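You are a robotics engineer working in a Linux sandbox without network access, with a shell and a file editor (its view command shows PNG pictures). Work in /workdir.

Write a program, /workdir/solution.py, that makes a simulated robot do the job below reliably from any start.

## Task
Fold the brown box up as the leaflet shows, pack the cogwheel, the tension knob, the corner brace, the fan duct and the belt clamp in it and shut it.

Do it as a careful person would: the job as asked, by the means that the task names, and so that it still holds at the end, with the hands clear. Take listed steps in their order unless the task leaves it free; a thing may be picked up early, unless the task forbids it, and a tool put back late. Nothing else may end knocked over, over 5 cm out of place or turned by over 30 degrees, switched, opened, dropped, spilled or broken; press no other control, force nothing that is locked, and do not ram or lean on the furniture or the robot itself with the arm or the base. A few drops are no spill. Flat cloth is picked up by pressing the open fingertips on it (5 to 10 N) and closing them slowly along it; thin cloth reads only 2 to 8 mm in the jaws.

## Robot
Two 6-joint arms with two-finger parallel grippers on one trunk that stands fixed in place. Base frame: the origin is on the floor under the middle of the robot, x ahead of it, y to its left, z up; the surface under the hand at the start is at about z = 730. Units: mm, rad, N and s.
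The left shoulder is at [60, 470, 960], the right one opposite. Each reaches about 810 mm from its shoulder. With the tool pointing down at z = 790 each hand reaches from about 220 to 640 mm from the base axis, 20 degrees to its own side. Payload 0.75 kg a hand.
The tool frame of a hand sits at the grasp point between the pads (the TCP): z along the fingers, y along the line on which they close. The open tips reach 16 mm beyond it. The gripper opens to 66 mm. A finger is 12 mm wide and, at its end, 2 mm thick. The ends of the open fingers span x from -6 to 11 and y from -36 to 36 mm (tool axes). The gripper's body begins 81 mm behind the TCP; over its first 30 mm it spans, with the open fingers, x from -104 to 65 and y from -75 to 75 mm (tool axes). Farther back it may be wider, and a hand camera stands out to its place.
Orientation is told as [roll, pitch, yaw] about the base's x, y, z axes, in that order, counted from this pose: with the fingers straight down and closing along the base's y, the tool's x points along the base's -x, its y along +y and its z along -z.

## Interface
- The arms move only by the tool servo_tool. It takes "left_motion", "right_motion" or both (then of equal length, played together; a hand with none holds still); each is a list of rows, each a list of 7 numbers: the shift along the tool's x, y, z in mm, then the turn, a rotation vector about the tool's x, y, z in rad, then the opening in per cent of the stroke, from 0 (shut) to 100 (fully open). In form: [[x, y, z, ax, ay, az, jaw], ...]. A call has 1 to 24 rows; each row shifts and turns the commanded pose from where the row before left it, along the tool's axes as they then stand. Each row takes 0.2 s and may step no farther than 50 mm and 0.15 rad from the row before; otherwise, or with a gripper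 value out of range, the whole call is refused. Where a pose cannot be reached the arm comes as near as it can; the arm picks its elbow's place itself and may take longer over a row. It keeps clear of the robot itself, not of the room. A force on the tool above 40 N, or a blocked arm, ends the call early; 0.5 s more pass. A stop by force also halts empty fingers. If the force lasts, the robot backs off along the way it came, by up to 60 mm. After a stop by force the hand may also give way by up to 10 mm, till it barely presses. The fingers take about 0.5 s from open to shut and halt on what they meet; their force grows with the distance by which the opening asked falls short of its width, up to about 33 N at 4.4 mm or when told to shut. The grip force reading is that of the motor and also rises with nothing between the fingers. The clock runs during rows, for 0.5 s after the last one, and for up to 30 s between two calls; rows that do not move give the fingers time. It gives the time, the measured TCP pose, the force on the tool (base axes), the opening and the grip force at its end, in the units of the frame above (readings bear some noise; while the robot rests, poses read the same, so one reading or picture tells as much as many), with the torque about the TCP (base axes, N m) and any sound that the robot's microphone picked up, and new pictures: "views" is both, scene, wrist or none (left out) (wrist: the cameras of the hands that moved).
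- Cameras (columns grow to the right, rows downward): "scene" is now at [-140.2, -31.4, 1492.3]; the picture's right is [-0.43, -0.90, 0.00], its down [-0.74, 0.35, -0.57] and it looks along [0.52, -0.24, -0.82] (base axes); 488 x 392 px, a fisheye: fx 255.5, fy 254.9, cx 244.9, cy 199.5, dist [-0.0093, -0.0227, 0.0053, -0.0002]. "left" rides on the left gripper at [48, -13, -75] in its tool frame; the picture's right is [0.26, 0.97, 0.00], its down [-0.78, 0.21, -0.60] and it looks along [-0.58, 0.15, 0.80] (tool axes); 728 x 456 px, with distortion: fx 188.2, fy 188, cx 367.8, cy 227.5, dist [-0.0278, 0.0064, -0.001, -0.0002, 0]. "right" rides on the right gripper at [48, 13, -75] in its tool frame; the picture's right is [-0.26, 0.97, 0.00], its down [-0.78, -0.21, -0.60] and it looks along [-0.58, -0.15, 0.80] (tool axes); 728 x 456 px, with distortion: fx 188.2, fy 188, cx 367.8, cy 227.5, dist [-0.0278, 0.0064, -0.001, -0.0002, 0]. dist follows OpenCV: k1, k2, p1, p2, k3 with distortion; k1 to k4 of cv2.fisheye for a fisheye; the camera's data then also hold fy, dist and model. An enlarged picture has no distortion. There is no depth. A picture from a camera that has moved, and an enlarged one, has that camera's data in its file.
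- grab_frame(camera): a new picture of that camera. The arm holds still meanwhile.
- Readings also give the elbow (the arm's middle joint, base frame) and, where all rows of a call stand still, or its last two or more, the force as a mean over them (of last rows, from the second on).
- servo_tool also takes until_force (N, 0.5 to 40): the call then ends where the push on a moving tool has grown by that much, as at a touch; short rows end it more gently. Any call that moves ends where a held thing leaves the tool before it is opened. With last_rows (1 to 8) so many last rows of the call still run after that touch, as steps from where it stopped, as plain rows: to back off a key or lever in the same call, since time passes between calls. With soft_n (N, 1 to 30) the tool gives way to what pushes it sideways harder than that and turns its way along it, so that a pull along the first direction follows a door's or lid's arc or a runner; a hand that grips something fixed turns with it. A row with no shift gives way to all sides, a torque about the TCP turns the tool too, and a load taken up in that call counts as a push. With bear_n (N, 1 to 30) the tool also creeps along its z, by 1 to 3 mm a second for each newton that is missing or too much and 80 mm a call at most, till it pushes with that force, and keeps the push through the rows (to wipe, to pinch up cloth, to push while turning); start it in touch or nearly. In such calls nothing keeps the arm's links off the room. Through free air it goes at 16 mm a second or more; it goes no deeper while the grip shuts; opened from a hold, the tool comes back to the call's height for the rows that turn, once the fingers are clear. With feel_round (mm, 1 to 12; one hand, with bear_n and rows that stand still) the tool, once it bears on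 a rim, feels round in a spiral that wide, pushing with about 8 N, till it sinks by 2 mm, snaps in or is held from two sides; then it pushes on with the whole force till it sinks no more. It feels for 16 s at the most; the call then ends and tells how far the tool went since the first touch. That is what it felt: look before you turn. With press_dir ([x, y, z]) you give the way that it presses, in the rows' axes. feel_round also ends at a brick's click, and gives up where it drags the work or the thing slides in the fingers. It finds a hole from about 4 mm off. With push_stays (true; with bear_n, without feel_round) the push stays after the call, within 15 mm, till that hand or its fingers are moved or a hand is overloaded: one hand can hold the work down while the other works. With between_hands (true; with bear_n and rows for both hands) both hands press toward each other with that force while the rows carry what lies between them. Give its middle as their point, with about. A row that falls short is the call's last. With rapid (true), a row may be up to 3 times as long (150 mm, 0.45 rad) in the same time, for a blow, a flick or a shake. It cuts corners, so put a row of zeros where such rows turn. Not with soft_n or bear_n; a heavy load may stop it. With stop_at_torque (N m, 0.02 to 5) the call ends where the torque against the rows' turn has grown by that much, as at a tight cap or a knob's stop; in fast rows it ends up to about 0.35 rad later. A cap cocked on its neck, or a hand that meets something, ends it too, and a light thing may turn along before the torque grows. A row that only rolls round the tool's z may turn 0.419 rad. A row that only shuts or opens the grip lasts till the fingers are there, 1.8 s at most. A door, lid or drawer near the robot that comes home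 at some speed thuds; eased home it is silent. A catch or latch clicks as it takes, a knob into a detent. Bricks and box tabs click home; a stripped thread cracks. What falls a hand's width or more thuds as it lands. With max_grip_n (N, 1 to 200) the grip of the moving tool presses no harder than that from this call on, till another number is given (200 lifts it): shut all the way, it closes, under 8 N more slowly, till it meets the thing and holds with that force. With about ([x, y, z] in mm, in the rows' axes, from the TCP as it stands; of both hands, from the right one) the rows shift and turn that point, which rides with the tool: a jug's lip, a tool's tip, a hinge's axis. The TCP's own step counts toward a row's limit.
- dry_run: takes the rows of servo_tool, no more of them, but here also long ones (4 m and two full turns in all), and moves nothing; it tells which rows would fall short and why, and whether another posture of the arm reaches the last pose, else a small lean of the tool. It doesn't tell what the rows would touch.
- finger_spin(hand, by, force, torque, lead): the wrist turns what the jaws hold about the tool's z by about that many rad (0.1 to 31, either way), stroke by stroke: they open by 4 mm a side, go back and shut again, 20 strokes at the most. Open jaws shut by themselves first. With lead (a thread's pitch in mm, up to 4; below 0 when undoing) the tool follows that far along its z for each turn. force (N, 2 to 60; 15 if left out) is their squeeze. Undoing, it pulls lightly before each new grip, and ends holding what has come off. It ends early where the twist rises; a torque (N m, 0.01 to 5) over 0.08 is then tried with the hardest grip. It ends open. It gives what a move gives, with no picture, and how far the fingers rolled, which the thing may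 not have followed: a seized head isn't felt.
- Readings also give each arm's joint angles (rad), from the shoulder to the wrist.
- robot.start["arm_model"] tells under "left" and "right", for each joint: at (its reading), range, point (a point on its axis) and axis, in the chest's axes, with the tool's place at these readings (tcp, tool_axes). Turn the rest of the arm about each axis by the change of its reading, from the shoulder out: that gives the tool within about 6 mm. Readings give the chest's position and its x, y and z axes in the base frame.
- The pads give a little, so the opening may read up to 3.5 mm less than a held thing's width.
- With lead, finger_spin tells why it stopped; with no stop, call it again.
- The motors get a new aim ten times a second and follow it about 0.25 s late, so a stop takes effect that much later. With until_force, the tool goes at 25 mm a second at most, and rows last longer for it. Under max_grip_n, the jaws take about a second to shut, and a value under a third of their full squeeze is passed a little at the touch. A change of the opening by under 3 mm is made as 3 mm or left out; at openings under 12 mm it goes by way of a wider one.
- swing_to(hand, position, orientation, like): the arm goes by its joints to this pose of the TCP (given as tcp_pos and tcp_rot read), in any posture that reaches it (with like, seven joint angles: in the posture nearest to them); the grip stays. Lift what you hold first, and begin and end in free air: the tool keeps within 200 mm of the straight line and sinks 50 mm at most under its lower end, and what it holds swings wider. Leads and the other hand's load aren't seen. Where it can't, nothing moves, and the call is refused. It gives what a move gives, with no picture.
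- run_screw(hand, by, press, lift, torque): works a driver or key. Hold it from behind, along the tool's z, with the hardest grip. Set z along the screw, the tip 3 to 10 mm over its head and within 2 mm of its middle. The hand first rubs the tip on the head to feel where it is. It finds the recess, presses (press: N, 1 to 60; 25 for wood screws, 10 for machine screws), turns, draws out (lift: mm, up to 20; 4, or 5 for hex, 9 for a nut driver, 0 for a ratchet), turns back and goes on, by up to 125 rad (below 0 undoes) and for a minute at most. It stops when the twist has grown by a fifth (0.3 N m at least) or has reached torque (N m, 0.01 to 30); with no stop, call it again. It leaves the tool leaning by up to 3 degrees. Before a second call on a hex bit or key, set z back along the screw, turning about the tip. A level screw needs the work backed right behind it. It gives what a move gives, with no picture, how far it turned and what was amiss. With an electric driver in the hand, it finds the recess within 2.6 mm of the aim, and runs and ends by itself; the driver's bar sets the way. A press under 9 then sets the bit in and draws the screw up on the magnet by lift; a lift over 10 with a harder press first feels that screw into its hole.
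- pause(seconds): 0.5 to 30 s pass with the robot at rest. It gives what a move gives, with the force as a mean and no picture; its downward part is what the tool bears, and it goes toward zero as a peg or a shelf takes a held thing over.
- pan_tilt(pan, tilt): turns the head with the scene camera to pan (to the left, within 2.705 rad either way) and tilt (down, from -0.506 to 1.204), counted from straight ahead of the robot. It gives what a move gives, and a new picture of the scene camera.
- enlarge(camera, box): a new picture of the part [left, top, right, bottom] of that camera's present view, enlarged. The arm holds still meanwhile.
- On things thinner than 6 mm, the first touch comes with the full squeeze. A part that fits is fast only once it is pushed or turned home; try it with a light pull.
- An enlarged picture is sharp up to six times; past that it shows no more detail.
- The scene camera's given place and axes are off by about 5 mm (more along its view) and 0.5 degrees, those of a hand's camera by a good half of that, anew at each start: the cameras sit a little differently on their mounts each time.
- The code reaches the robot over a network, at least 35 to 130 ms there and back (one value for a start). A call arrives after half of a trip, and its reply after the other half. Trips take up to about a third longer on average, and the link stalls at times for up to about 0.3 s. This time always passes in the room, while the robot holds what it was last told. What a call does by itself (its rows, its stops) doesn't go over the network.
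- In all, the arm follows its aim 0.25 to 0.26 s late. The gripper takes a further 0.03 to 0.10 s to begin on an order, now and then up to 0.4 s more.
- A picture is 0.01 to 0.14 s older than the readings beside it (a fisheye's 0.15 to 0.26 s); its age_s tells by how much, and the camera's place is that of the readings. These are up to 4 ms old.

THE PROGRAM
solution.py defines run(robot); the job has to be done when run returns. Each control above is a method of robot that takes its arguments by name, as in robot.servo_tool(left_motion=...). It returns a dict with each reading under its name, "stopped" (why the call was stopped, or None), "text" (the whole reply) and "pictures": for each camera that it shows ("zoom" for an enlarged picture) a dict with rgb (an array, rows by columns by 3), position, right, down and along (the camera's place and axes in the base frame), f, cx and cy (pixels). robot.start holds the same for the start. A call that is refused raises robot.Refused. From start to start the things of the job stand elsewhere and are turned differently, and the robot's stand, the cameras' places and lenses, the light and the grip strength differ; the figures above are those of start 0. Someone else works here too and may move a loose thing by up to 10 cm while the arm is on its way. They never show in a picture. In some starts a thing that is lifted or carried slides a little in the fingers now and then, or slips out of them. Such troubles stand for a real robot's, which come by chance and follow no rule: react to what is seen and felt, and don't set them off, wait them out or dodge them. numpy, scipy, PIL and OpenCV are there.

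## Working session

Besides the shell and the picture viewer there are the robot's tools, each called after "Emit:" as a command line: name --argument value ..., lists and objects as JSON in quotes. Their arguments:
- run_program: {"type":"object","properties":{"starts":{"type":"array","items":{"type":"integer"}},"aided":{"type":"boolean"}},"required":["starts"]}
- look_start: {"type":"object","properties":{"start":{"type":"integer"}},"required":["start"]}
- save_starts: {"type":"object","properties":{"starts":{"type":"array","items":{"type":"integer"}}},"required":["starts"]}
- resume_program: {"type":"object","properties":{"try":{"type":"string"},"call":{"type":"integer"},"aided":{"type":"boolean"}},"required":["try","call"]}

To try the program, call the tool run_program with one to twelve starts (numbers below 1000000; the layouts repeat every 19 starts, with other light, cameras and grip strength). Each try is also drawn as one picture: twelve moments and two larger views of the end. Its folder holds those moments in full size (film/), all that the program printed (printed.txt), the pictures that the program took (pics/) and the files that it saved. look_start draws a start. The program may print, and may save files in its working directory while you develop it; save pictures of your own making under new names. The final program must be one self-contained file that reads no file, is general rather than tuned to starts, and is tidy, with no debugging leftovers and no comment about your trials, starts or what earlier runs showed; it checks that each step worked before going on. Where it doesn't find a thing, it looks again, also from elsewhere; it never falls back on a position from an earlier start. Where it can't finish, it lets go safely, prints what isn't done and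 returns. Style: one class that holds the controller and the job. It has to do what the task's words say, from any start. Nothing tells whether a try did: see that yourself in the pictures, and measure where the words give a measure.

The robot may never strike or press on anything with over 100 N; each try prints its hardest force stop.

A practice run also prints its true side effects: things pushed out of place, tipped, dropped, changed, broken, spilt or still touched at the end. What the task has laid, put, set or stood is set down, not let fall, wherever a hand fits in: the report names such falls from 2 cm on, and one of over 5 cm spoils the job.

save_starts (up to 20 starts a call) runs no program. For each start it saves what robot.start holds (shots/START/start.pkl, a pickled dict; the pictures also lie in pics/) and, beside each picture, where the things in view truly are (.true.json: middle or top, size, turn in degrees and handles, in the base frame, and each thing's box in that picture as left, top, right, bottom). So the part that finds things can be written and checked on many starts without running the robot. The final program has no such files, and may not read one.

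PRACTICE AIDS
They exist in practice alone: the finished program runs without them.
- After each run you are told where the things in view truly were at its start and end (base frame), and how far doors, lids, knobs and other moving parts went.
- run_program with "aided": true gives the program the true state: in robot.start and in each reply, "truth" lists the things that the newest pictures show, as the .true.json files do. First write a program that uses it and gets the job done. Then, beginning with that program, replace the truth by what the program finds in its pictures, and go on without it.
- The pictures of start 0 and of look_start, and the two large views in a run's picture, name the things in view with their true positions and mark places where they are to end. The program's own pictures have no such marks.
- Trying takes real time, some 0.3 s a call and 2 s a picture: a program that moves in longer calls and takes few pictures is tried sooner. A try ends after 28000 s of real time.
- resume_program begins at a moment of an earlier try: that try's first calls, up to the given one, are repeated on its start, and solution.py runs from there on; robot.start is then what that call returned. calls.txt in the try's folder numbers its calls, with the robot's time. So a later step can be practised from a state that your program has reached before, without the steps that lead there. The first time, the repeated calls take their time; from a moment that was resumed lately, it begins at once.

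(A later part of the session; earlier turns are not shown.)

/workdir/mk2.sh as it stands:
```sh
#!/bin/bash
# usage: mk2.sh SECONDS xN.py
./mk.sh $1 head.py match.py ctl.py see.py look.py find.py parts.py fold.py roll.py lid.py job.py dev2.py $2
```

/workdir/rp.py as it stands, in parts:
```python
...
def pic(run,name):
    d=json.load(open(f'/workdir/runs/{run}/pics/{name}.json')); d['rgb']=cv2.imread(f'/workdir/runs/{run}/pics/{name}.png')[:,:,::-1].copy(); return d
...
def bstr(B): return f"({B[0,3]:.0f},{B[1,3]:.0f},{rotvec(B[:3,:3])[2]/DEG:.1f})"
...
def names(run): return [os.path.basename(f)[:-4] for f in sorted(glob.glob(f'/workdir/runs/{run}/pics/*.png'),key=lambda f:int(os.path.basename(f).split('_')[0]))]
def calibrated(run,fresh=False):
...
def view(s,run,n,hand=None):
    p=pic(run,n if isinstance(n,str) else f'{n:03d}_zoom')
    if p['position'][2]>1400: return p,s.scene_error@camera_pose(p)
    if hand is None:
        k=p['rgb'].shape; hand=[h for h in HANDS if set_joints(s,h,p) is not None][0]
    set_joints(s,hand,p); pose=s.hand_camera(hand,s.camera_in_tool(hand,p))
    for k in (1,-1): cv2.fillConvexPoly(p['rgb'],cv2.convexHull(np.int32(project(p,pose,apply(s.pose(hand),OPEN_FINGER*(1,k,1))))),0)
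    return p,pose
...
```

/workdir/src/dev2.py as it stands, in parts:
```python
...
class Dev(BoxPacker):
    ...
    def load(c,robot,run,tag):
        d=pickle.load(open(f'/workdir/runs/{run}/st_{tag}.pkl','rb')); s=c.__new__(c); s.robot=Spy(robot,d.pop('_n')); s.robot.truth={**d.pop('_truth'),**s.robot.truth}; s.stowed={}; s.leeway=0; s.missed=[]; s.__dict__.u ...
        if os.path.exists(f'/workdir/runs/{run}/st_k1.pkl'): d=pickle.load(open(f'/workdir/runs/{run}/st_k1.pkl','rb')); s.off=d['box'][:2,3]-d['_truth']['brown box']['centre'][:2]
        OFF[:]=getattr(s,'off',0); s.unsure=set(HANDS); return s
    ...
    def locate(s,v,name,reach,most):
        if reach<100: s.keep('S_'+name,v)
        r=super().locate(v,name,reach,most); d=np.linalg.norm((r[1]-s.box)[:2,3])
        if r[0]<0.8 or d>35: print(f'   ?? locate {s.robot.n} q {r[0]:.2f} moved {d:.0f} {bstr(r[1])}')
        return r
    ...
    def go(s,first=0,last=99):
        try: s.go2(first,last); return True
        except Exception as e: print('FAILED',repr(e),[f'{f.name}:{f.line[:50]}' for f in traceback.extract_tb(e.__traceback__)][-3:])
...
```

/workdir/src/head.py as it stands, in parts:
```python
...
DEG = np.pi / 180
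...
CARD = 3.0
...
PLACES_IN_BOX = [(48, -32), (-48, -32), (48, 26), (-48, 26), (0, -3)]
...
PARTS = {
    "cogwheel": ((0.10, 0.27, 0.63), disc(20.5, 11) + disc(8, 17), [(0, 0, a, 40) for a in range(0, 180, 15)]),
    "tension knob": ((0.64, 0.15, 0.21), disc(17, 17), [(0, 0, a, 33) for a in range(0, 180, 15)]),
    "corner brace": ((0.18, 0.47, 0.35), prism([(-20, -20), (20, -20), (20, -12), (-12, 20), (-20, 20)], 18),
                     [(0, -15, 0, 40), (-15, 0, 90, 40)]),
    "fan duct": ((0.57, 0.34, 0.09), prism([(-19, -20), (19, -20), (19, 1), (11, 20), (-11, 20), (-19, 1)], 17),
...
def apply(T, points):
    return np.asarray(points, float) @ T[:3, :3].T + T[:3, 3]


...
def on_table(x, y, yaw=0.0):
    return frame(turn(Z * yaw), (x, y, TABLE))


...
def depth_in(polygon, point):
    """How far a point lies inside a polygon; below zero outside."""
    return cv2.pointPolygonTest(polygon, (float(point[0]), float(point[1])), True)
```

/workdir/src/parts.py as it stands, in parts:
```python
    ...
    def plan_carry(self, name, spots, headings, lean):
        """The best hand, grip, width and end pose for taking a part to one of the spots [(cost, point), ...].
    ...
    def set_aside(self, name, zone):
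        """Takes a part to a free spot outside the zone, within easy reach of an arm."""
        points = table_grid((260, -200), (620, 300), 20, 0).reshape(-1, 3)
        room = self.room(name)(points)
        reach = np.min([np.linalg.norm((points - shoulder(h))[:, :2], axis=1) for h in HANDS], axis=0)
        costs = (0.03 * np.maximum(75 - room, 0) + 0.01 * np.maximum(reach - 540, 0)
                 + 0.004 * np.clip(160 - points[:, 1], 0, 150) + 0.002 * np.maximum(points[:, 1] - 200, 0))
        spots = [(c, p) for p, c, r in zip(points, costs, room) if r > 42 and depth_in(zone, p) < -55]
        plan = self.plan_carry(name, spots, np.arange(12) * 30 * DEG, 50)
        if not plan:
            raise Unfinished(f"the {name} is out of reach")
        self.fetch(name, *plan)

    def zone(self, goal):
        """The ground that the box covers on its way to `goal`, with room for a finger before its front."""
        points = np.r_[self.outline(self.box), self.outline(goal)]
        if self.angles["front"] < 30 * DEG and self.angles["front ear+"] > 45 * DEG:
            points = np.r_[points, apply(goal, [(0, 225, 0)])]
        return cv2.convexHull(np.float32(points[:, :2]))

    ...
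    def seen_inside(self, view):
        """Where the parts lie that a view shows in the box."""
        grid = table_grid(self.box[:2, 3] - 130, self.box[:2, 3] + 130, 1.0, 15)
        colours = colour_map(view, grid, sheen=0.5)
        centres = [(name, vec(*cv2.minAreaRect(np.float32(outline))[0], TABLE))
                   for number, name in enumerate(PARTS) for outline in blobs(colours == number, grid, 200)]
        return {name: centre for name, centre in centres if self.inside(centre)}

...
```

View /workdir/v/a.png

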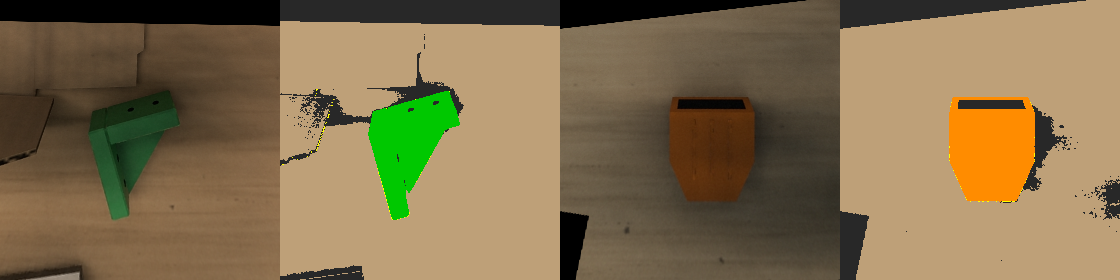

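```bash
cd /workdir; cat > f9.py <<'E'
from rp import *
import time
base={'side-':89.7,'side+':89.8,'front ear+':89.6,'front ear-':89.6,'back ear+':90,'back ear-':90,'front':89.4,'top':94,'inner':85,'wing+':90,'wing-':92,'flap':70,'back':33,'lid':0}
from plot import grid as G
ims=[]
for st in (106,100,101,102,103,107,109):
    run=f'094_start{st}'; s=calibrated(run); N=names(run); sc=[n for n in N[-8:] if pic(run,n)['position'][2]>1400][-3:]
    for a in sc:
        s.box=on_table(335,-10); s.angles.update({k:v*DEG for k,v in base.items()})
        v=view(s,run,a); t=time.time(); fit=s.locate(v,'lid',50,7.5); _,s.box,s.angles=fit
        print(st,a,'locate',round(fit[0],2),bstr(fit[1]),[round(fit[2][k]/DEG) for k in ('back','lid','flap')],list(s.seen_inside(v)),f'{time.time()-t:.1f}s')
        if st==106:
            s.angles["lid"] = min(s.angles["lid"], 130 * DEG - s.angles["back"]); t=time.time()
            fit=s.locate(v,'open lid',50,7.5); print('    open',round(fit[0],2),bstr(fit[1]),[round(fit[2][k]/DEG) for k in ('back','lid','flap')],f'{time.time()-t:.1f}s')
        if st in(106,100): ims.append(cv2.resize(v[0]['rgb'][:,:,::-1],(400,400)))
cv2.imwrite('v/a.png',G(ims,3))
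E
timeout 550 python3 f9.py
```

```text
106 877_zoom locate 0.96 (333,-12,0.4) [34, 1, 70] ['cogwheel', 'tension knob', 'corner brace', 'fan duct', 'belt clamp'] 1.3s
    open 0.97 (334,-11,0.0) [34, 1, 70] 4.6s
106 917_zoom locate 0.75 (331,-16,0.8) [57, 60, 70] ['cogwheel', 'tension knob', 'corner brace', 'fan duct', 'belt clamp'] 1.2s
    open 0.92 (331,-16,0.8) [60, 45, 20] 4.6s
106 921_zoom locate 0.78 (322,-18,0.9) [66, 62, 70] ['cogwheel', 'tension knob', 'corner brace', 'fan duct', 'belt clamp'] 1.3s
    open 0.83 (325,-16,1.6) [45, 60, 45] 4.7s
100 830_zoom locate 0.94 (331,-7,0.8) [35, 2, 70] ['cogwheel', 'tension knob', 'corner brace', 'fan duct', 'belt clamp'] 1.2s
100 831_zoom locate 0.98 (333,-9,-0.1) [36, 2, 70] ['cogwheel', 'tension knob', 'corner brace', 'fan duct', 'belt clamp'] 1.3s
100 869_zoom locate 1.3 (333,-2,-1.3) [88, 92, 70] ['fan duct'] 1.2s
101 934_zoom locate 0.99 (335,-12,0.9) [31, 0, 70] ['cogwheel', 'tension knob', 'corner brace', 'fan duct', 'belt clamp'] 1.2s
101 938_zoom locate 0.99 (335,-12,0.9) [31, 0, 70] ['cogwheel', 'tension knob', 'corner brace', 'fan duct', 'belt clamp'] 1.2s
101 976_zoom locate 1.22 (335,-11,-0.4) [89, 91, 70] ['fan duct'] 1.3s
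102 837_zoom locate 1.04 (337,-13,-0.4) [32, 0, 70] ['cogwheel', 'tension knob', 'corner brace', 'fan duct', 'belt clamp'] 1.3s
102 841_zoom locate 1.04 (337,-13,-0.4) [32, 0, 70] ['cogwheel', 'tension knob', 'corner brace', 'fan duct', 'belt clamp'] 1.1s
102 879_zoom locate 1.29 (340,-13,-1.6) [89, 91, 70] ['fan duct'] 1.3s
103 1033_zoom locate 0.97 (335,-8,0.0) [34, 0, 70] ['cogwheel', 'tension knob', 'corner brace', 'fan duct', 'belt clamp'] 1.2s
103 1037_zoom locate 0.97 (335,-8,0.0) [34, 0, 70] ['cogwheel', 'tension knob', 'corner brace', 'fan duct', 'belt clamp'] 1.2s
103 1075_zoom locate 1.32 (337,5,-0.4) [87, 93, 70] ['fan duct'] 1.2s
107 977_zoom locate 0.94 (338,-12,0.4) [31, 0, 70] ['cogwheel', 'tension knob', 'corner brace', 'fan duct', 'belt clamp'] 1.2s
107 981_zoom locate 0.94 (338,-12,0.4) [31, 0, 70] ['cogwheel', 'tension knob', 'corner brace', 'fan duct', 'belt clamp'] 1.2s
107 1019_zoom locate 1.24 (338,-7,0.5) [87, 93, 70] ['fan duct'] 1.1s
109 886_zoom locate 0.96 (339,-12,0.9) [33, 0, 70] ['cogwheel', 'tension knob', 'corner brace', 'fan duct', 'belt clamp'] 1.2s
109 890_zoom locate 0.96 (339,-12,0.9) [33, 0, 70] ['cogwheel', 'tension knob', 'corner brace', 'fan duct', 'belt clamp'] 1.2s
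109 928_zoom locate 1.26 (338,-9,0.1) [87, 92, 70] ['fan duct'] 1.2s
```

View /workdir/v/a.png

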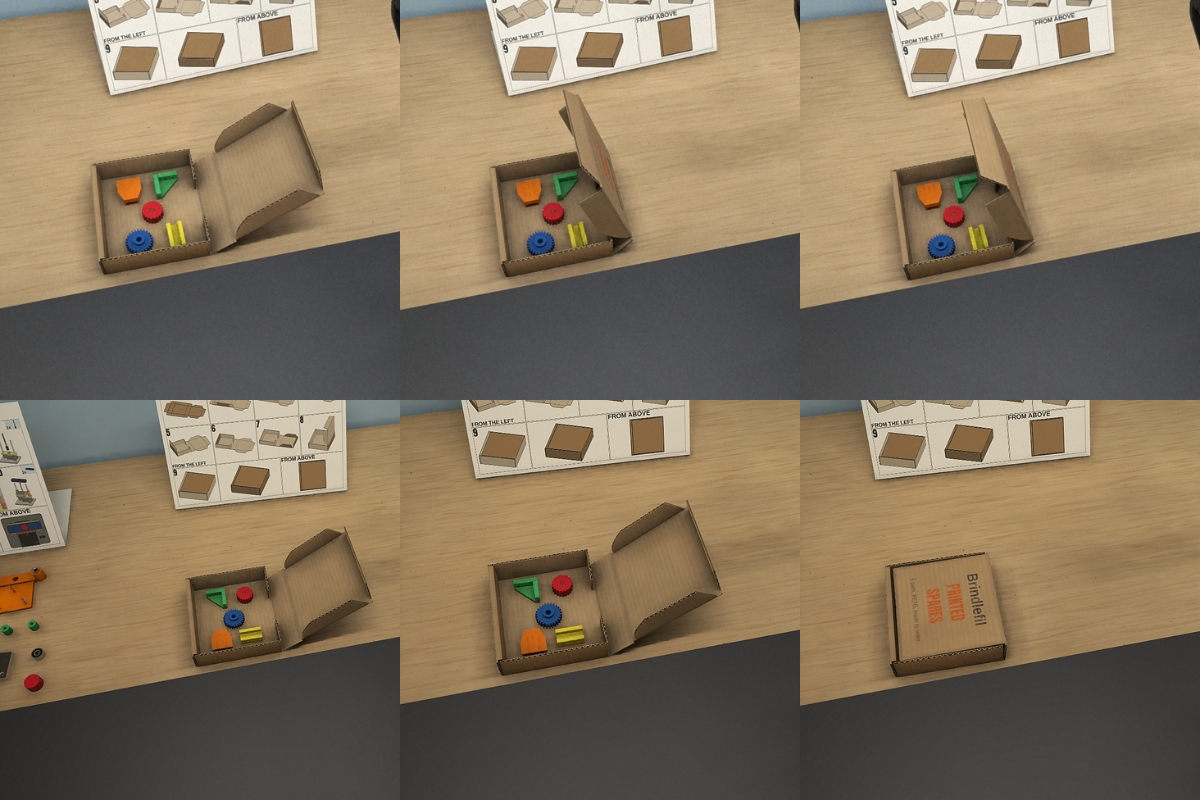

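```bash
cd /workdir; cat > f10.py <<'E'
from rp import *
import time
base={'side-':89.7,'side+':89.8,'front ear+':89.6,'front ear-':89.6,'back ear+':90,'back ear-':90,'front':89.4,'top':94,'inner':85,'wing+':90,'wing-':92,'flap':70,'back':33,'lid':0}
s=calibrated('094_start108'); s.missed=[]; s.box=on_table(335,-10); s.angles.update({k:v*DEG for k,v in base.items()})
s.clutter=np.array([[900,900,6.]])
got=[]
s.fetch=lambda name,hand,grip,width,end: got.append((hand,np.arccos(-grip[2,2])/DEG,end[:2,3]))
places=[apply(s.box,(x,y,CARD+.5)) for x,y in PLACES_IN_BOX]; spots=[(0.02*k,p) for k,p in enumerate(places)]
name=sys.argv[1]; tmax=0
for y in range(380,-300,-60):
    row=''
    for x in range(240,700,40):
        s.parts={name:(on_table(x,y,(x*7+y*3)%180*DEG),PARTS[name][2])}; t=time.time()
        if depth_in(s.zone(s.box),(x,y))>-15: row+='  .   '; continue
        plan=s.plan_carry(name,spots,(np.pi/2,-np.pi/2),20)
        if plan: row+=f' P{plan[0][0]}{np.arccos(-plan[1][2,2])/DEG:02.0f} '
        else:
            try:
                s.set_aside(name,s.zone(s.box)); h,tl,e=got[-1]
                s.parts={name:(on_table(*e),PARTS[name][2])}
                ok=s.plan_carry(name,spots,(np.pi/2,-np.pi/2),20)
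                row+=f' a{h[0]}{tl:02.0f}'+(' ' if ok else '!')
            except Unfinished: row+=' XXXX '
        tmax=max(tmax,time.time()-t)
    print(f'{y:5d}',row)
print('      ',' '.join(f'{x:5d}' for x in range(240,700,40)),tmax)
E
(timeout 550 python3 f10.py "fan duct" > v/o1.txt 2>&1 &); timeout 550 python3 f10.py "tension knob"; sleep 2; cat v/o1.txt
```

```text
  380  Pl10  Pl10  Pl00  Pl00  Pl00  Pl00  Pl00  Pl00  Pl00  Pl00  Pl10  Pl20 
  320  Pl10  Pl10  Pl00  Pl00  Pl00  Pl00  Pl00  Pl00  Pl00  Pl00  Pl10  Pl20 
  260  Pl10  Pl00  Pl00  Pl00  Pl00  Pl00  Pl00  Pl00  Pl00  Pl00  Pl10  al30 
  200  Pl10  Pl00  Pl00  Pl00  Pl00  Pl00  Pl00  Pl00  Pl00  Pl10  Pl20  al30 
  140  Pl10  Pl00  Pl00  Pl00  Pl00  Pl00  Pl00  Pl00  Pl10  Pl20  al30  al40 
   80   .     .     .     .     .    Pl00  Pl00  Pl10  Pl20  al30  al40  XXXX 
   20   .     .     .     .     .    Pl10  Pl10  Pl20  al30  al40  XXXX  XXXX 
  -40   .     .     .     .     .    Pr00  Pr10  Pr20  ar30  ar40  XXXX  XXXX 
 -100   .     .     .     .     .    Pr00  Pr00  Pr10  Pr20  ar30  ar40  XXXX 
 -160   .     .     .     .     .    Pr00  Pr00  Pr00  Pr10  Pr20  ar30  ar40 
 -220   .     .     .     .     .    Pr00  Pr00  Pr00  Pr00  Pr10  Pr20  ar30 
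 -280  Pr10  Pr00  Pr00  Pr00  Pr00  Pr00  Pr00  Pr00  Pr00  Pr00  Pr10  Pr20 
         240   280   320   360   400   440   480   520   560   600   640   680 0.508842945098877
  380  Pl10  Pl10  Pl00  Pl00  Pl00  Pl00  Pl00  Pl00  Pl00  Pl00  Pl10  Pl20 
  320  Pl10  Pl00  Pl00  Pl00  Pl00  Pl00  Pl00  Pl00  Pl00  Pl00  Pl10  Pl20 
  260  Pl10  Pl00  Pl00  Pl00  Pl00  Pl00  Pl00  Pl00  Pl00  Pl00  Pl20  al30 
  200  Pl10  Pl00  Pl00  Pl00  Pl00  Pl00  Pl00  Pl00  Pl00  Pl10  al30  al40 
  140  Pl10  Pl00  Pl00  Pl00  Pl00  Pl00  Pl00  Pl00  Pl10  Pl20  al40  al50 
   80   .     .     .     .     .    Pl00  Pl00  Pl10  al30  al30  al50  XXXX 
   20   .     .     .     .     .    Pl10  Pl20  al30  al40  al50  XXXX  XXXX 
  -40   .     .     .     .     .    Pr00  Pr10  Pr20  ar30  ar40  XXXX  XXXX 
 -100   .     .     .     .     .    Pr00  Pr00  Pr10  Pr20  ar30  ar40  XXXX 
 -160   .     .     .     .     .    Pr00  Pr00  Pr00  Pr10  Pr20  ar30  ar50 
 -220   .     .     .     .     .    Pr00  Pr00  Pr00  Pr00  Pr10  Pr20  ar40 
 -280  Pr10  Pr00  Pr00  Pr00  Pr00  Pr00  Pr00  Pr00  Pr00  Pr00  Pr10  ar30 
         240   280   320   360   400   440   480   520   560   600   640   680 0.45017170906066895
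```

```bash
cd /workdir; cat > f11.py <<'E'
from rp import *
for k in range(19):
    f=glob.glob(f'/workdir/shots/{k}/**/*scene*.true.json',recursive=True)[0]
    d=json.load(open(f)); d=d['things'] if isinstance(d,dict) and 'things' in d else d
    out=[]
    for t in d:
        if t['name'] in PARTS:
            c=t['centre']; r=min(np.hypot(c[0]-60,c[1]-470),np.hypot(c[0]-60,c[1]+470))
            if r>590: out.append((t['name'][:4],round(c[0]),round(c[1]),round(r)))
    print(k,out)
E
python3 f11.py
```

```text
0 []
1 [('tens', 499, 68, 595), ('fan ', 498, -4, 640)]
2 [('cogw', 547, 27, 658), ('fan ', 528, -46, 632)]
3 []
4 []
5 [('tens', 527, 44, 632), ('belt', 587, 135, 624)]
6 [('cogw', 492, 30, 617), ('fan ', 555, 14, 673), ('belt', 587, 120, 633)]
7 [('tens', 624, 105, 672), ('fan ', 494, 56, 600)]
8 [('tens', 521, -59, 618), ('corn', 507, 0, 649), ('belt', 566, 43, 662)]
9 [('tens', 579, 140, 615), ('corn', 535, 10, 661)]
10 [('tens', 448, 1, 609), ('corn', 520, -98, 592)]
11 [('corn', 581, 122, 627)]
12 [('fan ', 549, 121, 601)]
13 [('cogw', 554, -8, 676)]
14 [('cogw', 476, 40, 598)]
15 []
16 []
17 [('cogw', 551, 142, 590)]
18 [('cogw', 613, 172, 628), ('corn', 564, 105, 622)]
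```

```bash
cd /workdir; sed -i 's/np.arange(12) \* 30 \* DEG, 50)/np.arange(12) * 30 * DEG, 60)/' src/parts.py; timeout 500 python3 f10.py "tension knob" | sed -n 5,10p
cat > src/x36.py <<'E'
class D2(Dev):
    def shut(s):
        global TRACE,CHUNK
        TRACE=('back','lid','flap','wing+','wing-'); CHUNK=999; s.QUIET=('shift','carry')
        try: super().shut()
        finally: TRACE=False
    def lid_slope(s):
        r=super().lid_slope(); print(f'     slope {r:.1f}'); return r
def run(robot):
    D2(robot).go()
E
./mk2.sh 5400 x36.py; cat lg lgs
```

```text
  140  Pl10  Pl00  Pl00  Pl00  Pl00  Pl00  Pl00  Pl00  Pl10  Pl20  al30  al40 
   80   .     .     .     .     .    Pl00  Pl00  Pl10  Pl20  al30  al40  XXXX 
   20   .     .     .     .     .    Pl10  Pl10  Pl20  al30  al40  XXXX  XXXX 
  -40   .     .     .     .     .    Pr00  Pr10  Pr20  ar30  ar40  XXXX  XXXX 
 -100   .     .     .     .     .    Pr00  Pr00  Pr10  Pr20  ar30  ar40  XXXX 
 -160   .     .     .     .     .    Pr00  Pr00  Pr00  Pr10  Pr20  ar30  ar40 
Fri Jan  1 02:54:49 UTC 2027
#!/usr/bin/env python3
# usage: lg RUN [from_step [to_step]] : compact log
import sys,glob,re,os
for d in sorted(glob.glob(f'/workdir/runs/{sys.argv[1]}*')):
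    a=int(sys.argv[2]) if len(sys.argv)>2 else 0; b=int(sys.argv[3]) if len(sys.argv)>3 else 99
    f=d+'/log.txt' if os.path.exists(d+'/log.txt') else d+'/printed.txt'; k=a; out=''
    for l in open(f):
        l=l.rstrip(); m=re.match(r'== (\d+)',l)
        if m: k=int(m[1])
        if a<=k<=b:
            l=re.sub(r'^\d+ t\d+ [a-z ]+[+-]? ','',l) ; l=re.sub(r'(servo_tool )?stopped in row \d+ | \(the readings.*|the force on the tool passed its limit at| stopped in row.*from','',l)
            out+=('\n' if m or l.startswith('     ') else ' ')+l.strip()
    print('#####',os.path.basename(d),out)
#!/bin/bash
# very compact log
./lg "$@" | grep -v "^[a-z ]*:  (.*tilt" | python3 -c "
import sys,re
t=sys.stdin.read()
t=re.sub(r' tilt \d+ w \d+ from [^\]]*\]\n[a-z ]+: +(\(\S+\)|none)( block)? \(array\([^)]*\), *\S+ \S+\)',lambda m:' '+('NONE' if m[1]=='none' else '')+(m[2] or ''),t)
t=re.sub(r'\(\d+,-?\d+,-?\d+\.\d\) \[','[',t); t=re.sub(r'> \d+ ','>',t); t=re.sub(r' \(call \d+\)','',t); t=t.replace(' []','').replace('  ',' ')
t=re.sub(r'(STOP \w+) [^\[>]*(\[\(.*?in )?',r'\1 ',t); t=re.sub(r'== (\d+) [a-z\x27 ]+',r'\1: ',t)
t=re.sub(r'>lever \S+','>L',t); t=re.sub(r'>stand_up \S+','>U',t); t=re.sub(r'>turn_ear \S+ ear','>E',t); t=t.replace('>shift','>s').replace('>carry ','>c ').replace(' hand):','):')
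print(t)
"
```

```bash
cd /workdir; sed -i 's/np.arange(12) \* 30 \* DEG, 60)/np.arange(12) * 30 * DEG, 50)/' src/parts.py; ./mk2.sh 5400 x36.py
```

```text
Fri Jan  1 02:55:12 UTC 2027
```

Emit:
run_program --starts '[104,105,106,108,110,111,112,113,114,115,116,117]' --aided true

```text
start 104: the program ran to its end; ended at 2024 s after 825 calls; force stops 2, the hardest at 40 N; side effects: none; picture: runs/097_start104/film.png
truly, at the start (base frame, mm): brown box middle [380.0, -225.0, 731.0], turned -164.0 degrees; cogwheel middle [407.0, 48.0, 738.0], turned 83.0 degrees; brown box inside top [380.0, -227.0, 733.0], turned -164.0 degrees; tension knob middle [579.0, 140.0, 738.0], turned -173.0 degrees; corner brace middle [535.0, 10.0, 739.0], turned 16.0 degrees; fan duct middle [561.0, 239.0, 738.0], turned 144.0 degrees; belt clamp middle [295.0, 61.0, 738.0], turned -101.0 degrees; brown box front wall middle [350.0, -125.0, 731.0], turned to -0.0 degrees (shut 90.0, open 0.0); brown box wall top middle [343.0, -100.0, 731.0], turned to -0.0 degrees (shut 90.0, open 0.0); brown box inner wall middle [336.0, -76.0, 731.0], turned to -0.0 degrees (shut 90.0, open 0.0); brown box right front ear middle [245.0, -153.0, 731.0], turned to -0.0 degrees (shut 90.0, open 0.0); brown box right side middle [275.0, -256.0, 731.0], turned to 0.0 degrees (shut 90.0, open 0.0); brown box left front ear middle [454.0, -92.0, 731.0], turned to -0.0 degrees (shut 90.0, open 0.0); brown box left side middle [484.0, -194.0, 731.0], turned to 0.0 degrees (shut 90.0, open 0.0); brown box back wall middle [409.0, -325.0, 731.0], turned to -0.0 degrees (shut 90.0, open 0.0); brown box right back ear middle [304.0, -355.0, 731.0], turned to 0.0 degrees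 (shut 90.0, open 0.0)
truly, at the end (base frame, mm): brown box middle [332.0, -4.0, 731.0], turned -180.0 degrees; brown box inside top [332.0, -6.0, 733.0], turned -180.0 degrees; bed plate middle [365.0, 395.0, 734.0], turned -94.0 degrees; hand knob middle [315.0, 310.0, 739.0], turned -90.0 degrees; top bridge middle [320.0, 560.0, 738.0], turned -88.0 degrees; lift base middle [460.0, 560.0, 755.0], turned -90.0 degrees; bed arm middle [532.0, 374.0, 744.0], turned -88.0 degrees; stepper driver middle [325.0, -635.0, 742.0], turned -82.0 degrees; stepper driver middle [385.0, -635.0, 742.0], turned -81.0 degrees; brown box wall top middle [332.0, 74.0, 777.0], turned to 90.1 degrees (shut 90.0, open 0.0); stepper driver middle [325.0, -690.0, 742.0], turned -86.0 degrees; stepper driver middle [385.0, -690.0, 742.0], turned -94.0 degrees; brown box back wall middle [333.0, -87.0, 754.0], turned to 87.3 degrees (shut 90.0, open 0.0); brown box front wall middle [332.0, 78.0, 754.0], turned to 89.3 degrees (shut 90.0, open 0.0); brown box right back ear middle [271.0, -83.0, 754.0], turned to 89.3 degrees (shut 90.0, open 0.0); brown box inner wall middle [332.0, 71.0, 754.0], turned to 89.0 degrees (shut 90.0, open 0.0)
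truly, parts that move: brown box front wall turns from 90 (shut) to 0 (open) degrees: -0 at the start, -0.1 to 91.8 on the way, 89.3 at the end; brown box wall top turns from 90 (shut) to 0 (open) degrees: -0 at the start, -0 to 93.3 on the way, 90.1 at the end; brown box inner wall turns from 90 (shut) to 0 (open) degrees: -0 at the start, -0 to 110.1 on the way, 89 at the end; brown box right front ear turns from 90 (shut) to 0 (open) degrees: -0 at the start, -11.2 to 150.3 on the way, 89.6 at the end; brown box right side turns from 90 (shut) to 0 (open) degrees: 0 at the start, 0 to 141.5 on the way, 89.2 at the end; brown box left front ear turns from 90 (shut) to 0 (open) degrees: -0 at the start, -6.2 to 152.8 on the way, 89.6 at the end; brown box left side turns from 90 (shut) to 0 (open) degrees: 0 at the start, 0 to 138.8 on the way, 89.6 at the end; brown box back wall turns from 90 (shut) to 0 (open) degrees: -0 at the start, -1 to 90.6 on the way, 87.3 at the end

start 105: the program ran to its end; ended at 2364 s after 939 calls; force stops 2, the hardest at 52 N; side effects: none; picture: runs/097_start105/film.png
truly, at the start (base frame, mm): brown box middle [321.0, -185.0, 731.0], turned -170.0 degrees; cogwheel middle [368.0, 197.0, 738.0], turned 84.0 degrees; brown box inside top [322.0, -187.0, 733.0], turned -170.0 degrees; tension knob middle [448.0, 0.0, 738.0], turned -81.0 degrees; corner brace middle [520.0, -98.0, 739.0], turned -62.0 degrees; fan duct middle [527.0, 123.0, 738.0], turned 13.0 degrees; belt clamp middle [382.0, 117.0, 738.0], turned 131.0 degrees; brown box left side middle [429.0, -166.0, 731.0], turned to 0.0 degrees (shut 90.0, open 0.0); brown box left front ear middle [410.0, -61.0, 731.0], turned to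 -0.0 degrees (shut 90.0, open 0.0); brown box front wall middle [303.0, -82.0, 731.0], turned to -0.0 degrees (shut 90.0, open 0.0); brown box left back ear middle [446.0, -268.0, 731.0], turned to 0.0 degrees (shut 90.0, open 0.0); brown box back wall middle [339.0, -288.0, 731.0], turned to -0.0 degrees (shut 90.0, open 0.0); brown box wall top middle [299.0, -57.0, 731.0], turned to -0.0 degrees (shut 90.0, open 0.0); brown box inner wall middle [295.0, -32.0, 731.0], turned to -0.0 degrees (shut 90.0, open 0.0); top bearing middle [325.0, 260.0, 735.0], turned -90.0 degrees; hand knob middle [265.0, 260.0, 739.0], turned -90.0 degrees
truly, at the end (base frame, mm): brown box middle [333.0, -1.0, 731.0], turned -179.0 degrees; brown box inside top [333.0, -3.0, 733.0], turned -179.0 degrees; corner brace middle [385.0, 27.0, 742.0], turned 89.0 degrees; bed plate middle [315.0, 345.0, 734.0], turned -94.0 degrees; top bridge middle [270.0, 510.0, 738.0], turned -88.0 degrees; lift base middle [410.0, 510.0, 755.0], turned -90.0 degrees; hand knob middle [265.0, 260.0, 739.0], turned -90.0 degrees; bed arm middle [482.0, 324.0, 744.0], turned -88.0 degrees; lift motor middle [405.0, 655.0, 760.0], turned -85.0 degrees; stepper driver middle [335.0, -685.0, 742.0], turned -81.0 degrees; stepper driver middle [275.0, -685.0, 742.0], turned -82.0 degrees; brown box wall top middle [332.0, 77.0, 776.0], turned to 93.8 degrees (shut 90.0, open 0.0); lift leaflet middle [689.0, 440.0, 863.0], turned -90.0 degrees; brown box front wall middle [331.0, 81.0, 754.0], turned to 89.4 degrees (shut 90.0, open 0.0); brown box back wall middle [334.0, -84.0, 754.0], turned to 87.3 degrees (shut 90.0, open 0.0); brown box inner wall middle [332.0, 74.0, 754.0], turned to 85.3 degrees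 (shut 90.0, open 0.0)
truly, parts that move: brown box left side turns from 90 (shut) to 0 (open) degrees: 0 at the start, 0 to 145.9 on the way, 89.7 at the end; brown box left front ear turns from 90 (shut) to 0 (open) degrees: -0 at the start, -22.3 to 148.3 on the way, 89.6 at the end; brown box front wall turns from 90 (shut) to 0 (open) degrees: -0 at the start, -0.1 to 91.6 on the way, 89.4 at the end; brown box left back ear turns from 90 (shut) to 0 (open) degrees: 0 at the start, -22.7 to 152.7 on the way, 89.4 at the end; brown box back wall turns from 90 (shut) to 0 (open) degrees: -0 at the start, -1.1 to 90.6 on the way, 87.3 at the end; brown box wall top turns from 90 (shut) to 0 (open) degrees: -0 at the start, -0 to 97.5 on the way, 93.8 at the end; brown box inner wall turns from 90 (shut) to 0 (open) degrees: -0 at the start, -0.1 to 109.2 on the way, 85.3 at the end; brown box lid turns from 90 (shut) to 0 (open) degrees: -0 at the start, -1 to 94.6 on the way, 94.6 at the end

start 106: the program ran to its end; ended at 1053 s after 421 calls; force stops 1, the hardest at 40 N; side effects: spares box is still touched; spares box inner is still touched; picture: runs/097_start106/film.png
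truly, at the start (base frame, mm): brown box middle [351.0, -156.0, 731.0], turned 172.0 degrees; cogwheel middle [500.0, 231.0, 738.0], turned -151.0 degrees; brown box inside top [351.0, -157.0, 733.0], turned 172.0 degrees; tension knob middle [248.0, 56.0, 738.0], turned -107.0 degrees; corner brace middle [581.0, 122.0, 739.0], turned 138.0 degrees; fan duct middle [370.0, 88.0, 738.0], turned 46.0 degrees; belt clamp middle [500.0, 161.0, 738.0], turned -88.0 degrees; brown box front wall middle [365.0, -52.0, 731.0], turned to -0.0 degrees (shut 90.0, open 0.0); brown box right side middle [243.0, -141.0, 731.0], turned to -0.0 degrees (shut 90.0, open 0.0); brown box wall top middle [368.0, -27.0, 731.0], turned to -0.0 degrees (shut 90.0, open 0.0); brown box right front ear middle [257.0, -35.0, 731.0], turned to -0.0 degrees (shut 90.0, open 0.0); brown box back wall middle [337.0, -259.0, 731.0], turned to -0.0 degrees (shut 90.0, open 0.0); brown box left side middle [459.0, -170.0, 731.0], turned to 0.0 degrees (shut 90.0, open 0.0); brown box inner wall middle [372.0, -1.0, 731.0], turned to -0.0 degrees (shut 90.0, open 0.0); brown box right back ear middle [229.0, -244.0, 731.0], turned to 0.0 degrees (shut 90.0, open 0.0); brown box left front ear middle [473.0, -64.0, 731.0], turned to -0.0 degrees (shut 90.0, open 0.0)
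truly, at the end (base frame, mm): brown box middle [281.0, 294.0, 1019.0], turned -179.0 degrees; cogwheel middle [500.0, 231.0, 738.0], turned -151.0 degrees; brown box inside top [281.0, 292.0, 1021.0], turned -179.0 degrees; tension knob middle [308.0, 245.0, 738.0], turned -148.0 degrees; corner brace middle [581.0, 122.0, 739.0], turned 138.0 degrees; belt clamp middle [500.0, 161.0, 738.0], turned -88.0 degrees; brown box left front ear middle [337.0, 374.0, 1037.0], turned to 89.7 degrees (shut 90.0, open 0.0); brown box front wall middle [279.0, 376.0, 1036.0], turned to 90.3 degrees (shut 90.0, open 0.0); brown box inner wall middle [279.0, 370.0, 1040.0], turned to 115.8 degrees (shut 90.0, open 0.0); brown box wall top middle [279.0, 375.0, 1060.0], turned to 64.0 degrees (shut 90.0, open 0.0); brown box left side middle [367.0, 297.0, 1043.0], turned to 89.4 degrees (shut 90.0, open 0.0); brown box right front ear middle [220.0, 372.0, 1037.0], turned to 89.7 degrees (shut 90.0, open 0.0); brown box lid flap middle [285.0, -4.0, 1030.0], turned to 0.0 degrees (shut 90.0, open 0.0); brown box right side middle [193.0, 294.0, 1041.0], turned to 88.1 degrees (shut 90.0, open 0.0); brown box left back ear middle [343.0, 216.0, 1048.0], turned to 84.8 degrees (shut 90.0, open 0.0); brown box left lid wing middle [383.0, 89.0, 1029.0], turned to 0.2 degrees (shut 90.0, open 0.0)
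truly, parts that move: brown box front wall turns from 90 (shut) to 0 (open) degrees: -0 at the start, -0.1 to 91.6 on the way, 90.3 at the end; brown box right side turns from 90 (shut) to 0 (open) degrees: -0 at the start, -0 to 147.2 on the way, 88.1 at the end; brown box wall top turns from 90 (shut) to 0 (open) degrees: -0 at the start, -0.1 to 98.9 on the way, 64 at the end; brown box right front ear turns from 90 (shut) to 0 (open) degrees: -0 at the start, -26.2 to 150.2 on the way, 89.7 at the end; brown box back wall turns from 90 (shut) to 0 (open) degrees: -0 at the start, -2 to 0.5 on the way, -2 at the end; brown box left side turns from 90 (shut) to 0 (open) degrees: 0 at the start, 0 to 138.8 on the way, 89.4 at the end; brown box inner wall turns from 90 (shut) to 0 (open) degrees: -0 at the start, -0.1 to 115.8 on the way, 115.8 at the end; brown box right back ear turns from 90 (shut) to 0 (open) degrees: 0 at the start, -26.7 to 151.4 on the way, 90.1 at the end

start 108: the program ran to its end; ended at 2450 s after 1053 calls; force stops 2, the hardest at 42 N; side effects: none; picture: runs/097_start108/film.png
truly, at the start (base frame, mm): brown box middle [322.0, -258.0, 731.0], turned 178.0 degrees; cogwheel middle [554.0, -8.0, 738.0], turned -63.0 degrees; brown box inside top [322.0, -260.0, 733.0], turned 178.0 degrees; tension knob middle [479.0, -78.0, 738.0], turned -48.0 degrees; corner brace middle [273.0, 19.0, 739.0], turned 77.0 degrees; fan duct middle [431.0, 52.0, 738.0], turned -5.0 degrees; belt clamp middle [350.0, 6.0, 738.0], turned -32.0 degrees; brown box left back ear middle [426.0, -366.0, 731.0], turned to 0.0 degrees (shut 90.0, open 0.0); box leaflet middle [666.0, -302.0, 863.0], turned -78.0 degrees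; brown box left lid wing middle [413.0, -468.0, 731.0], turned to 0.0 degrees (shut 90.0, open 0.0); brown box left side middle [431.0, -262.0, 731.0], turned to 0.0 degrees (shut 90.0, open 0.0); brown box back wall middle [318.0, -362.0, 731.0], turned to -0.0 degrees (shut 90.0, open 0.0); brown box lid middle [314.0, -461.0, 731.0], turned to -0.0 degrees (shut 90.0, open 0.0); brown box inner wall middle [328.0, -103.0, 731.0], turned to -0.0 degrees (shut 90.0, open 0.0); brown box wall top middle [327.0, -128.0, 731.0], turned to -0.0 degrees (shut 90.0, open 0.0); top bearing middle [275.0, 210.0, 735.0], turned -90.0 degrees
truly, at the end (base frame, mm): brown box middle [336.0, -15.0, 731.0], turned 179.0 degrees; brown box inside top [336.0, -16.0, 733.0], turned 179.0 degrees; lift base middle [360.0, 460.0, 755.0], turned -90.0 degrees; top bridge middle [220.0, 460.0, 738.0], turned -88.0 degrees; bed plate middle [265.0, 295.0, 734.0], turned -94.0 degrees; bed arm middle [432.0, 274.0, 744.0], turned -88.0 degrees; lift motor middle [355.0, 605.0, 760.0], turned -85.0 degrees; lift leaflet middle [639.0, 390.0, 863.0], turned -90.0 degrees; guide rod middle [460.0, 715.0, 820.0], turned -90.0 degrees; box leaflet middle [666.0, -302.0, 863.0], turned -78.0 degrees; brown box back wall middle [335.0, -97.0, 754.0], turned to 87.3 degrees (shut 90.0, open 0.0); rod holder middle [460.0, 660.0, 745.0], turned -90.0 degrees; brown box left back ear middle [396.0, -94.0, 754.0], turned to 89.4 degrees (shut 90.0, open 0.0); brown box right back ear middle [274.0, -92.0, 754.0], turned to 89.4 degrees (shut 90.0, open 0.0); brown box wall top middle [338.0, 64.0, 776.0], turned to 93.2 degrees (shut 90.0, open 0.0); brown box front wall middle [338.0, 67.0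, 754.0], turned to 89.4 degrees (shut 90.0, open 0.0)
truly, parts that move: brown box left back ear turns from 90 (shut) to 0 (open) degrees: 0 at the start, -5.6 to 154.5 on the way, 89.4 at the end; brown box left lid wing turns from 90 (shut) to 0 (open) degrees: 0 at the start, -0.1 to 157.2 on the way, 89.2 at the end; brown box left side turns from 90 (shut) to 0 (open) degrees: 0 at the start, 0 to 138.3 on the way, 89.6 at the end; brown box back wall turns from 90 (shut) to 0 (open) degrees: -0 at the start, -0.8 to 90.6 on the way, 87.3 at the end; brown box lid turns from 90 (shut) to 0 (open) degrees: -0 at the start, -0.6 to 94.9 on the way, 94.9 at the end; brown box inner wall turns from 90 (shut) to 0 (open) degrees: -0 at the start, -0 to 110.2 on the way, 85.9 at the end; brown box wall top turns from 90 (shut) to 0 (open) degrees: -0 at the start, -0 to 97.3 on the way, 93.2 at the end; brown box right lid wing turns from 90 (shut) to 0 (open) degrees: 0 at the start, 0 to 156.1 on the way, 92.4 at the end

start 110: the program ran to its end; ended at 2510 s after 1073 calls; force stops 2, the hardest at 40 N; side effects: none; picture: runs/097_start110/film.png
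truly, at the start (base frame, mm): brown box middle [311.0, -186.0, 731.0], turned 172.0 degrees; cogwheel middle [427.0, 52.0, 738.0], turned 23.0 degrees; brown box inside top [310.0, -188.0, 733.0], turned 172.0 degrees; tension knob middle [492.0, -100.0, 738.0], turned 3.0 degrees; corner brace middle [331.0, 64.0, 739.0], turned 176.0 degrees; fan duct middle [285.0, 196.0, 738.0], turned 158.0 degrees; belt clamp middle [230.0, 105.0, 738.0], turned -29.0 degrees; brown box front wall middle [325.0, -82.0, 731.0], turned to -0.0 degrees (shut 90.0, open 0.0); brown box wall top middle [328.0, -57.0, 731.0], turned to -0.0 degrees (shut 90.0, open 0.0); brown box left side middle [419.0, -200.0, 731.0], turned to 0.0 degrees (shut 90.0, open 0.0); brown box right side middle [202.0, -171.0, 731.0], turned to -0.0 degrees (shut 90.0, open 0.0); bed spacer middle [340.0, 275.0, 738.0], turned -90.0 degrees; top bearing middle [275.0, 260.0, 735.0], turned -90.0 degrees; brown box back wall middle [297.0, -289.0, 731.0], turned to -0.0 degrees (shut 90.0, open 0.0); brown box inner wall middle [331.0, -32.0, 731.0], turned to -0.0 degrees (shut 90.0, open 0.0); brown box left front ear middle [433.0, -94.0, 731.0], turned to -0.0 degrees (shut 90.0, open 0.0)
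truly, at the end (base frame, mm): brown box middle [328.0, -15.0, 731.0], turned 179.0 degrees; brown box inside top [328.0, -16.0, 733.0], turned 179.0 degrees; tension knob middle [375.0, -46.0, 741.0], turned 36.0 degrees; bed plate middle [265.0, 345.0, 734.0], turned -94.0 degrees; lift base middle [360.0, 510.0, 755.0], turned -90.0 degrees; bed arm middle [432.0, 324.0, 744.0], turned -88.0 degrees; top bridge middle [220.0, 510.0, 738.0], turned -88.0 degrees; lift leaflet middle [639.0, 440.0, 863.0], turned -90.0 degrees; lift motor middle [355.0, 655.0, 760.0], turned -85.0 degrees; stepper driver middle [285.0, -685.0, 742.0], turned -81.0 degrees; brown box back wall middle [327.0, -97.0, 754.0], turned to 87.2 degrees (shut 90.0, open 0.0); stepper driver middle [225.0, -685.0, 742.0], turned -82.0 degrees; brown box left back ear middle [388.0, -94.0, 754.0], turned to 89.4 degrees (shut 90.0, open 0.0); brown box right back ear middle [265.0, -92.0, 754.0], turned to 89.4 degrees (shut 90.0, open 0.0); brown box wall top middle [328.0, 64.0, 776.0], turned to 90.7 degrees (shut 90.0, open 0.0); brown box front wall middle [328.0, 67.0, 754.0], turned to 89.3 degrees (shut 90.0, open 0.0)
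truly, parts that move: brown box front wall turns from 90 (shut) to 0 (open) degrees: -0 at the start, -0.1 to 90.8 on the way, 89.3 at the end; brown box wall top turns from 90 (shut) to 0 (open) degrees: -0 at the start, -0 to 97.5 on the way, 90.7 at the end; brown box left side turns from 90 (shut) to 0 (open) degrees: 0 at the start, 0 to 136.9 on the way, 89.3 at the end; brown box right side turns from 90 (shut) to 0 (open) degrees: -0 at the start, -0 to 142.7 on the way, 89.3 at the end; brown box back wall turns from 90 (shut) to 0 (open) degrees: -0 at the start, -1.3 to 90.6 on the way, 87.2 at the end; brown box inner wall turns from 90 (shut) to 0 (open) degrees: -0 at the start, -0 to 108.3 on the way, 88.4 at the end; brown box left front ear turns from 90 (shut) to 0 (open) degrees: -0 at the start, -3.3 to 151.4 on the way, 89.6 at the end; brown box lid turns from 90 (shut) to 0 (open) degrees: -0 at the start, -0.6 to 93.7 on the way, 93.7 at the end

start 111: the program ran to its end; ended at 2729 s after 1098 calls; force stops 5, the hardest at 47 N; side effects: spares box lid is still touched; picture: runs/097_start111/film.png
truly, at the start (base frame, mm): brown box middle [295.0, -123.0, 731.0], turned 173.0 degrees; cogwheel middle [490.0, 151.0, 738.0], turned 41.0 degrees; brown box inside top [295.0, -125.0, 733.0], turned 173.0 degrees; tension knob middle [471.0, 63.0, 738.0], turned 164.0 degrees; corner brace middle [336.0, 131.0, 739.0], turned -38.0 degrees; fan duct middle [414.0, 153.0, 738.0], turned -152.0 degrees; belt clamp middle [299.0, 295.0, 738.0], turned 168.0 degrees; brown box inner wall middle [314.0, 31.0, 731.0], turned to -0.0 degrees (shut 90.0, open 0.0); brown box left side middle [404.0, -136.0, 731.0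], turned to 0.0 degrees (shut 90.0, open 0.0); brown box wall top middle [311.0, 6.0, 731.0], turned to -0.0 degrees (shut 90.0, open 0.0); brown box front wall middle [307.0, -20.0, 731.0], turned to -0.0 degrees (shut 90.0, open 0.0); brown box left front ear middle [416.0, -30.0, 731.0], turned to -0.0 degrees (shut 90.0, open 0.0); brown box back wall middle [283.0, -227.0, 731.0], turned to -0.0 degrees (shut 90.0, open 0.0); brown box left back ear middle [391.0, -239.0, 731.0], turned to 0.0 degrees (shut 90.0, open 0.0); bed spacer middle [340.0, 425.0, 738.0], turned -90.0 degrees; top bearing middle [275.0, 410.0, 735.0], turned -90.0 degrees
truly, at the end (base frame, mm): brown box middle [334.0, -35.0, 732.0], turned -179.0 degrees; cogwheel middle [388.0, 1.0, 741.0], turned 38.0 degrees; brown box inside top [334.0, -37.0, 733.0], turned -179.0 degrees; tension knob middle [288.0, -54.0, 741.0], turned 180.0 degrees; corner brace middle [337.0, -27.0, 742.0], turned 89.0 degrees; fan duct middle [291.0, 0.0, 741.0], turned 179.0 degrees; belt clamp middle [387.0, -61.0, 741.0], turned 4.0 degrees; brown box lid middle [336.0, -82.0, 833.0], turned to 59.6 degrees (shut 90.0, open 0.0); brown box wall top middle [333.0, 43.0, 777.0], turned to 88.8 degrees (shut 90.0, open 0.0); brown box left lid wing middle [417.0, -65.0, 824.0], turned to 90.8 degrees (shut 90.0, open 0.0); brown box right lid wing middle [253.0, -69.0, 824.0], turned to 88.9 degrees (shut 90.0, open 0.0); brown box lid flap middle [334.0, -18.0, 902.0], turned to 14.0 degrees (shut 90.0, open 0.0); brown box front wall middle [333.0, 47.0, 754.0], turned to 89.4 degrees (shut 90.0, open 0.0); brown box back wall middle [337.0, -124.0, 753.0], turned to 70.5 degrees (shut 90.0, open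 0.0); brown box left front ear middle [390.0, 45.0, 754.0], turned to 89.6 degrees (shut 90.0, open 0.0); brown box left back ear middle [397.0, -112.0, 754.0], turned to 88.6 degrees (shut 90.0, open 0.0)
truly, parts that move: brown box inner wall turns from 90 (shut) to 0 (open) degrees: -0 at the start, -0 to 109.6 on the way, 90.3 at the end; brown box left side turns from 90 (shut) to 0 (open) degrees: 0 at the start, 0 to 144.7 on the way, 90.5 at the end; brown box wall top turns from 90 (shut) to 0 (open) degrees: -0 at the start, -0 to 97.8 on the way, 88.8 at the end; brown box front wall turns from 90 (shut) to 0 (open) degrees: -0 at the start, -0.1 to 91.3 on the way, 89.4 at the end; brown box left front ear turns from 90 (shut) to 0 (open) degrees: -0 at the start, -19.2 to 151.7 on the way, 89.6 at the end; brown box back wall turns from 90 (shut) to 0 (open) degrees: -0 at the start, -1.3 to 91 on the way, 70.5 at the end; brown box left back ear turns from 90 (shut) to 0 (open) degrees: 0 at the start, -19.6 to 153.2 on the way, 88.6 at the end; brown box left lid wing turns from 90 (shut) to 0 (open) degrees: 0 at the start, 0 to 157.3 on the way, 90.8 at the end

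start 112: the program ran to its end; ended at 2187 s after 911 calls; force stops 3, the hardest at 53 N; side effects: none; picture: runs/097_start112/film.png
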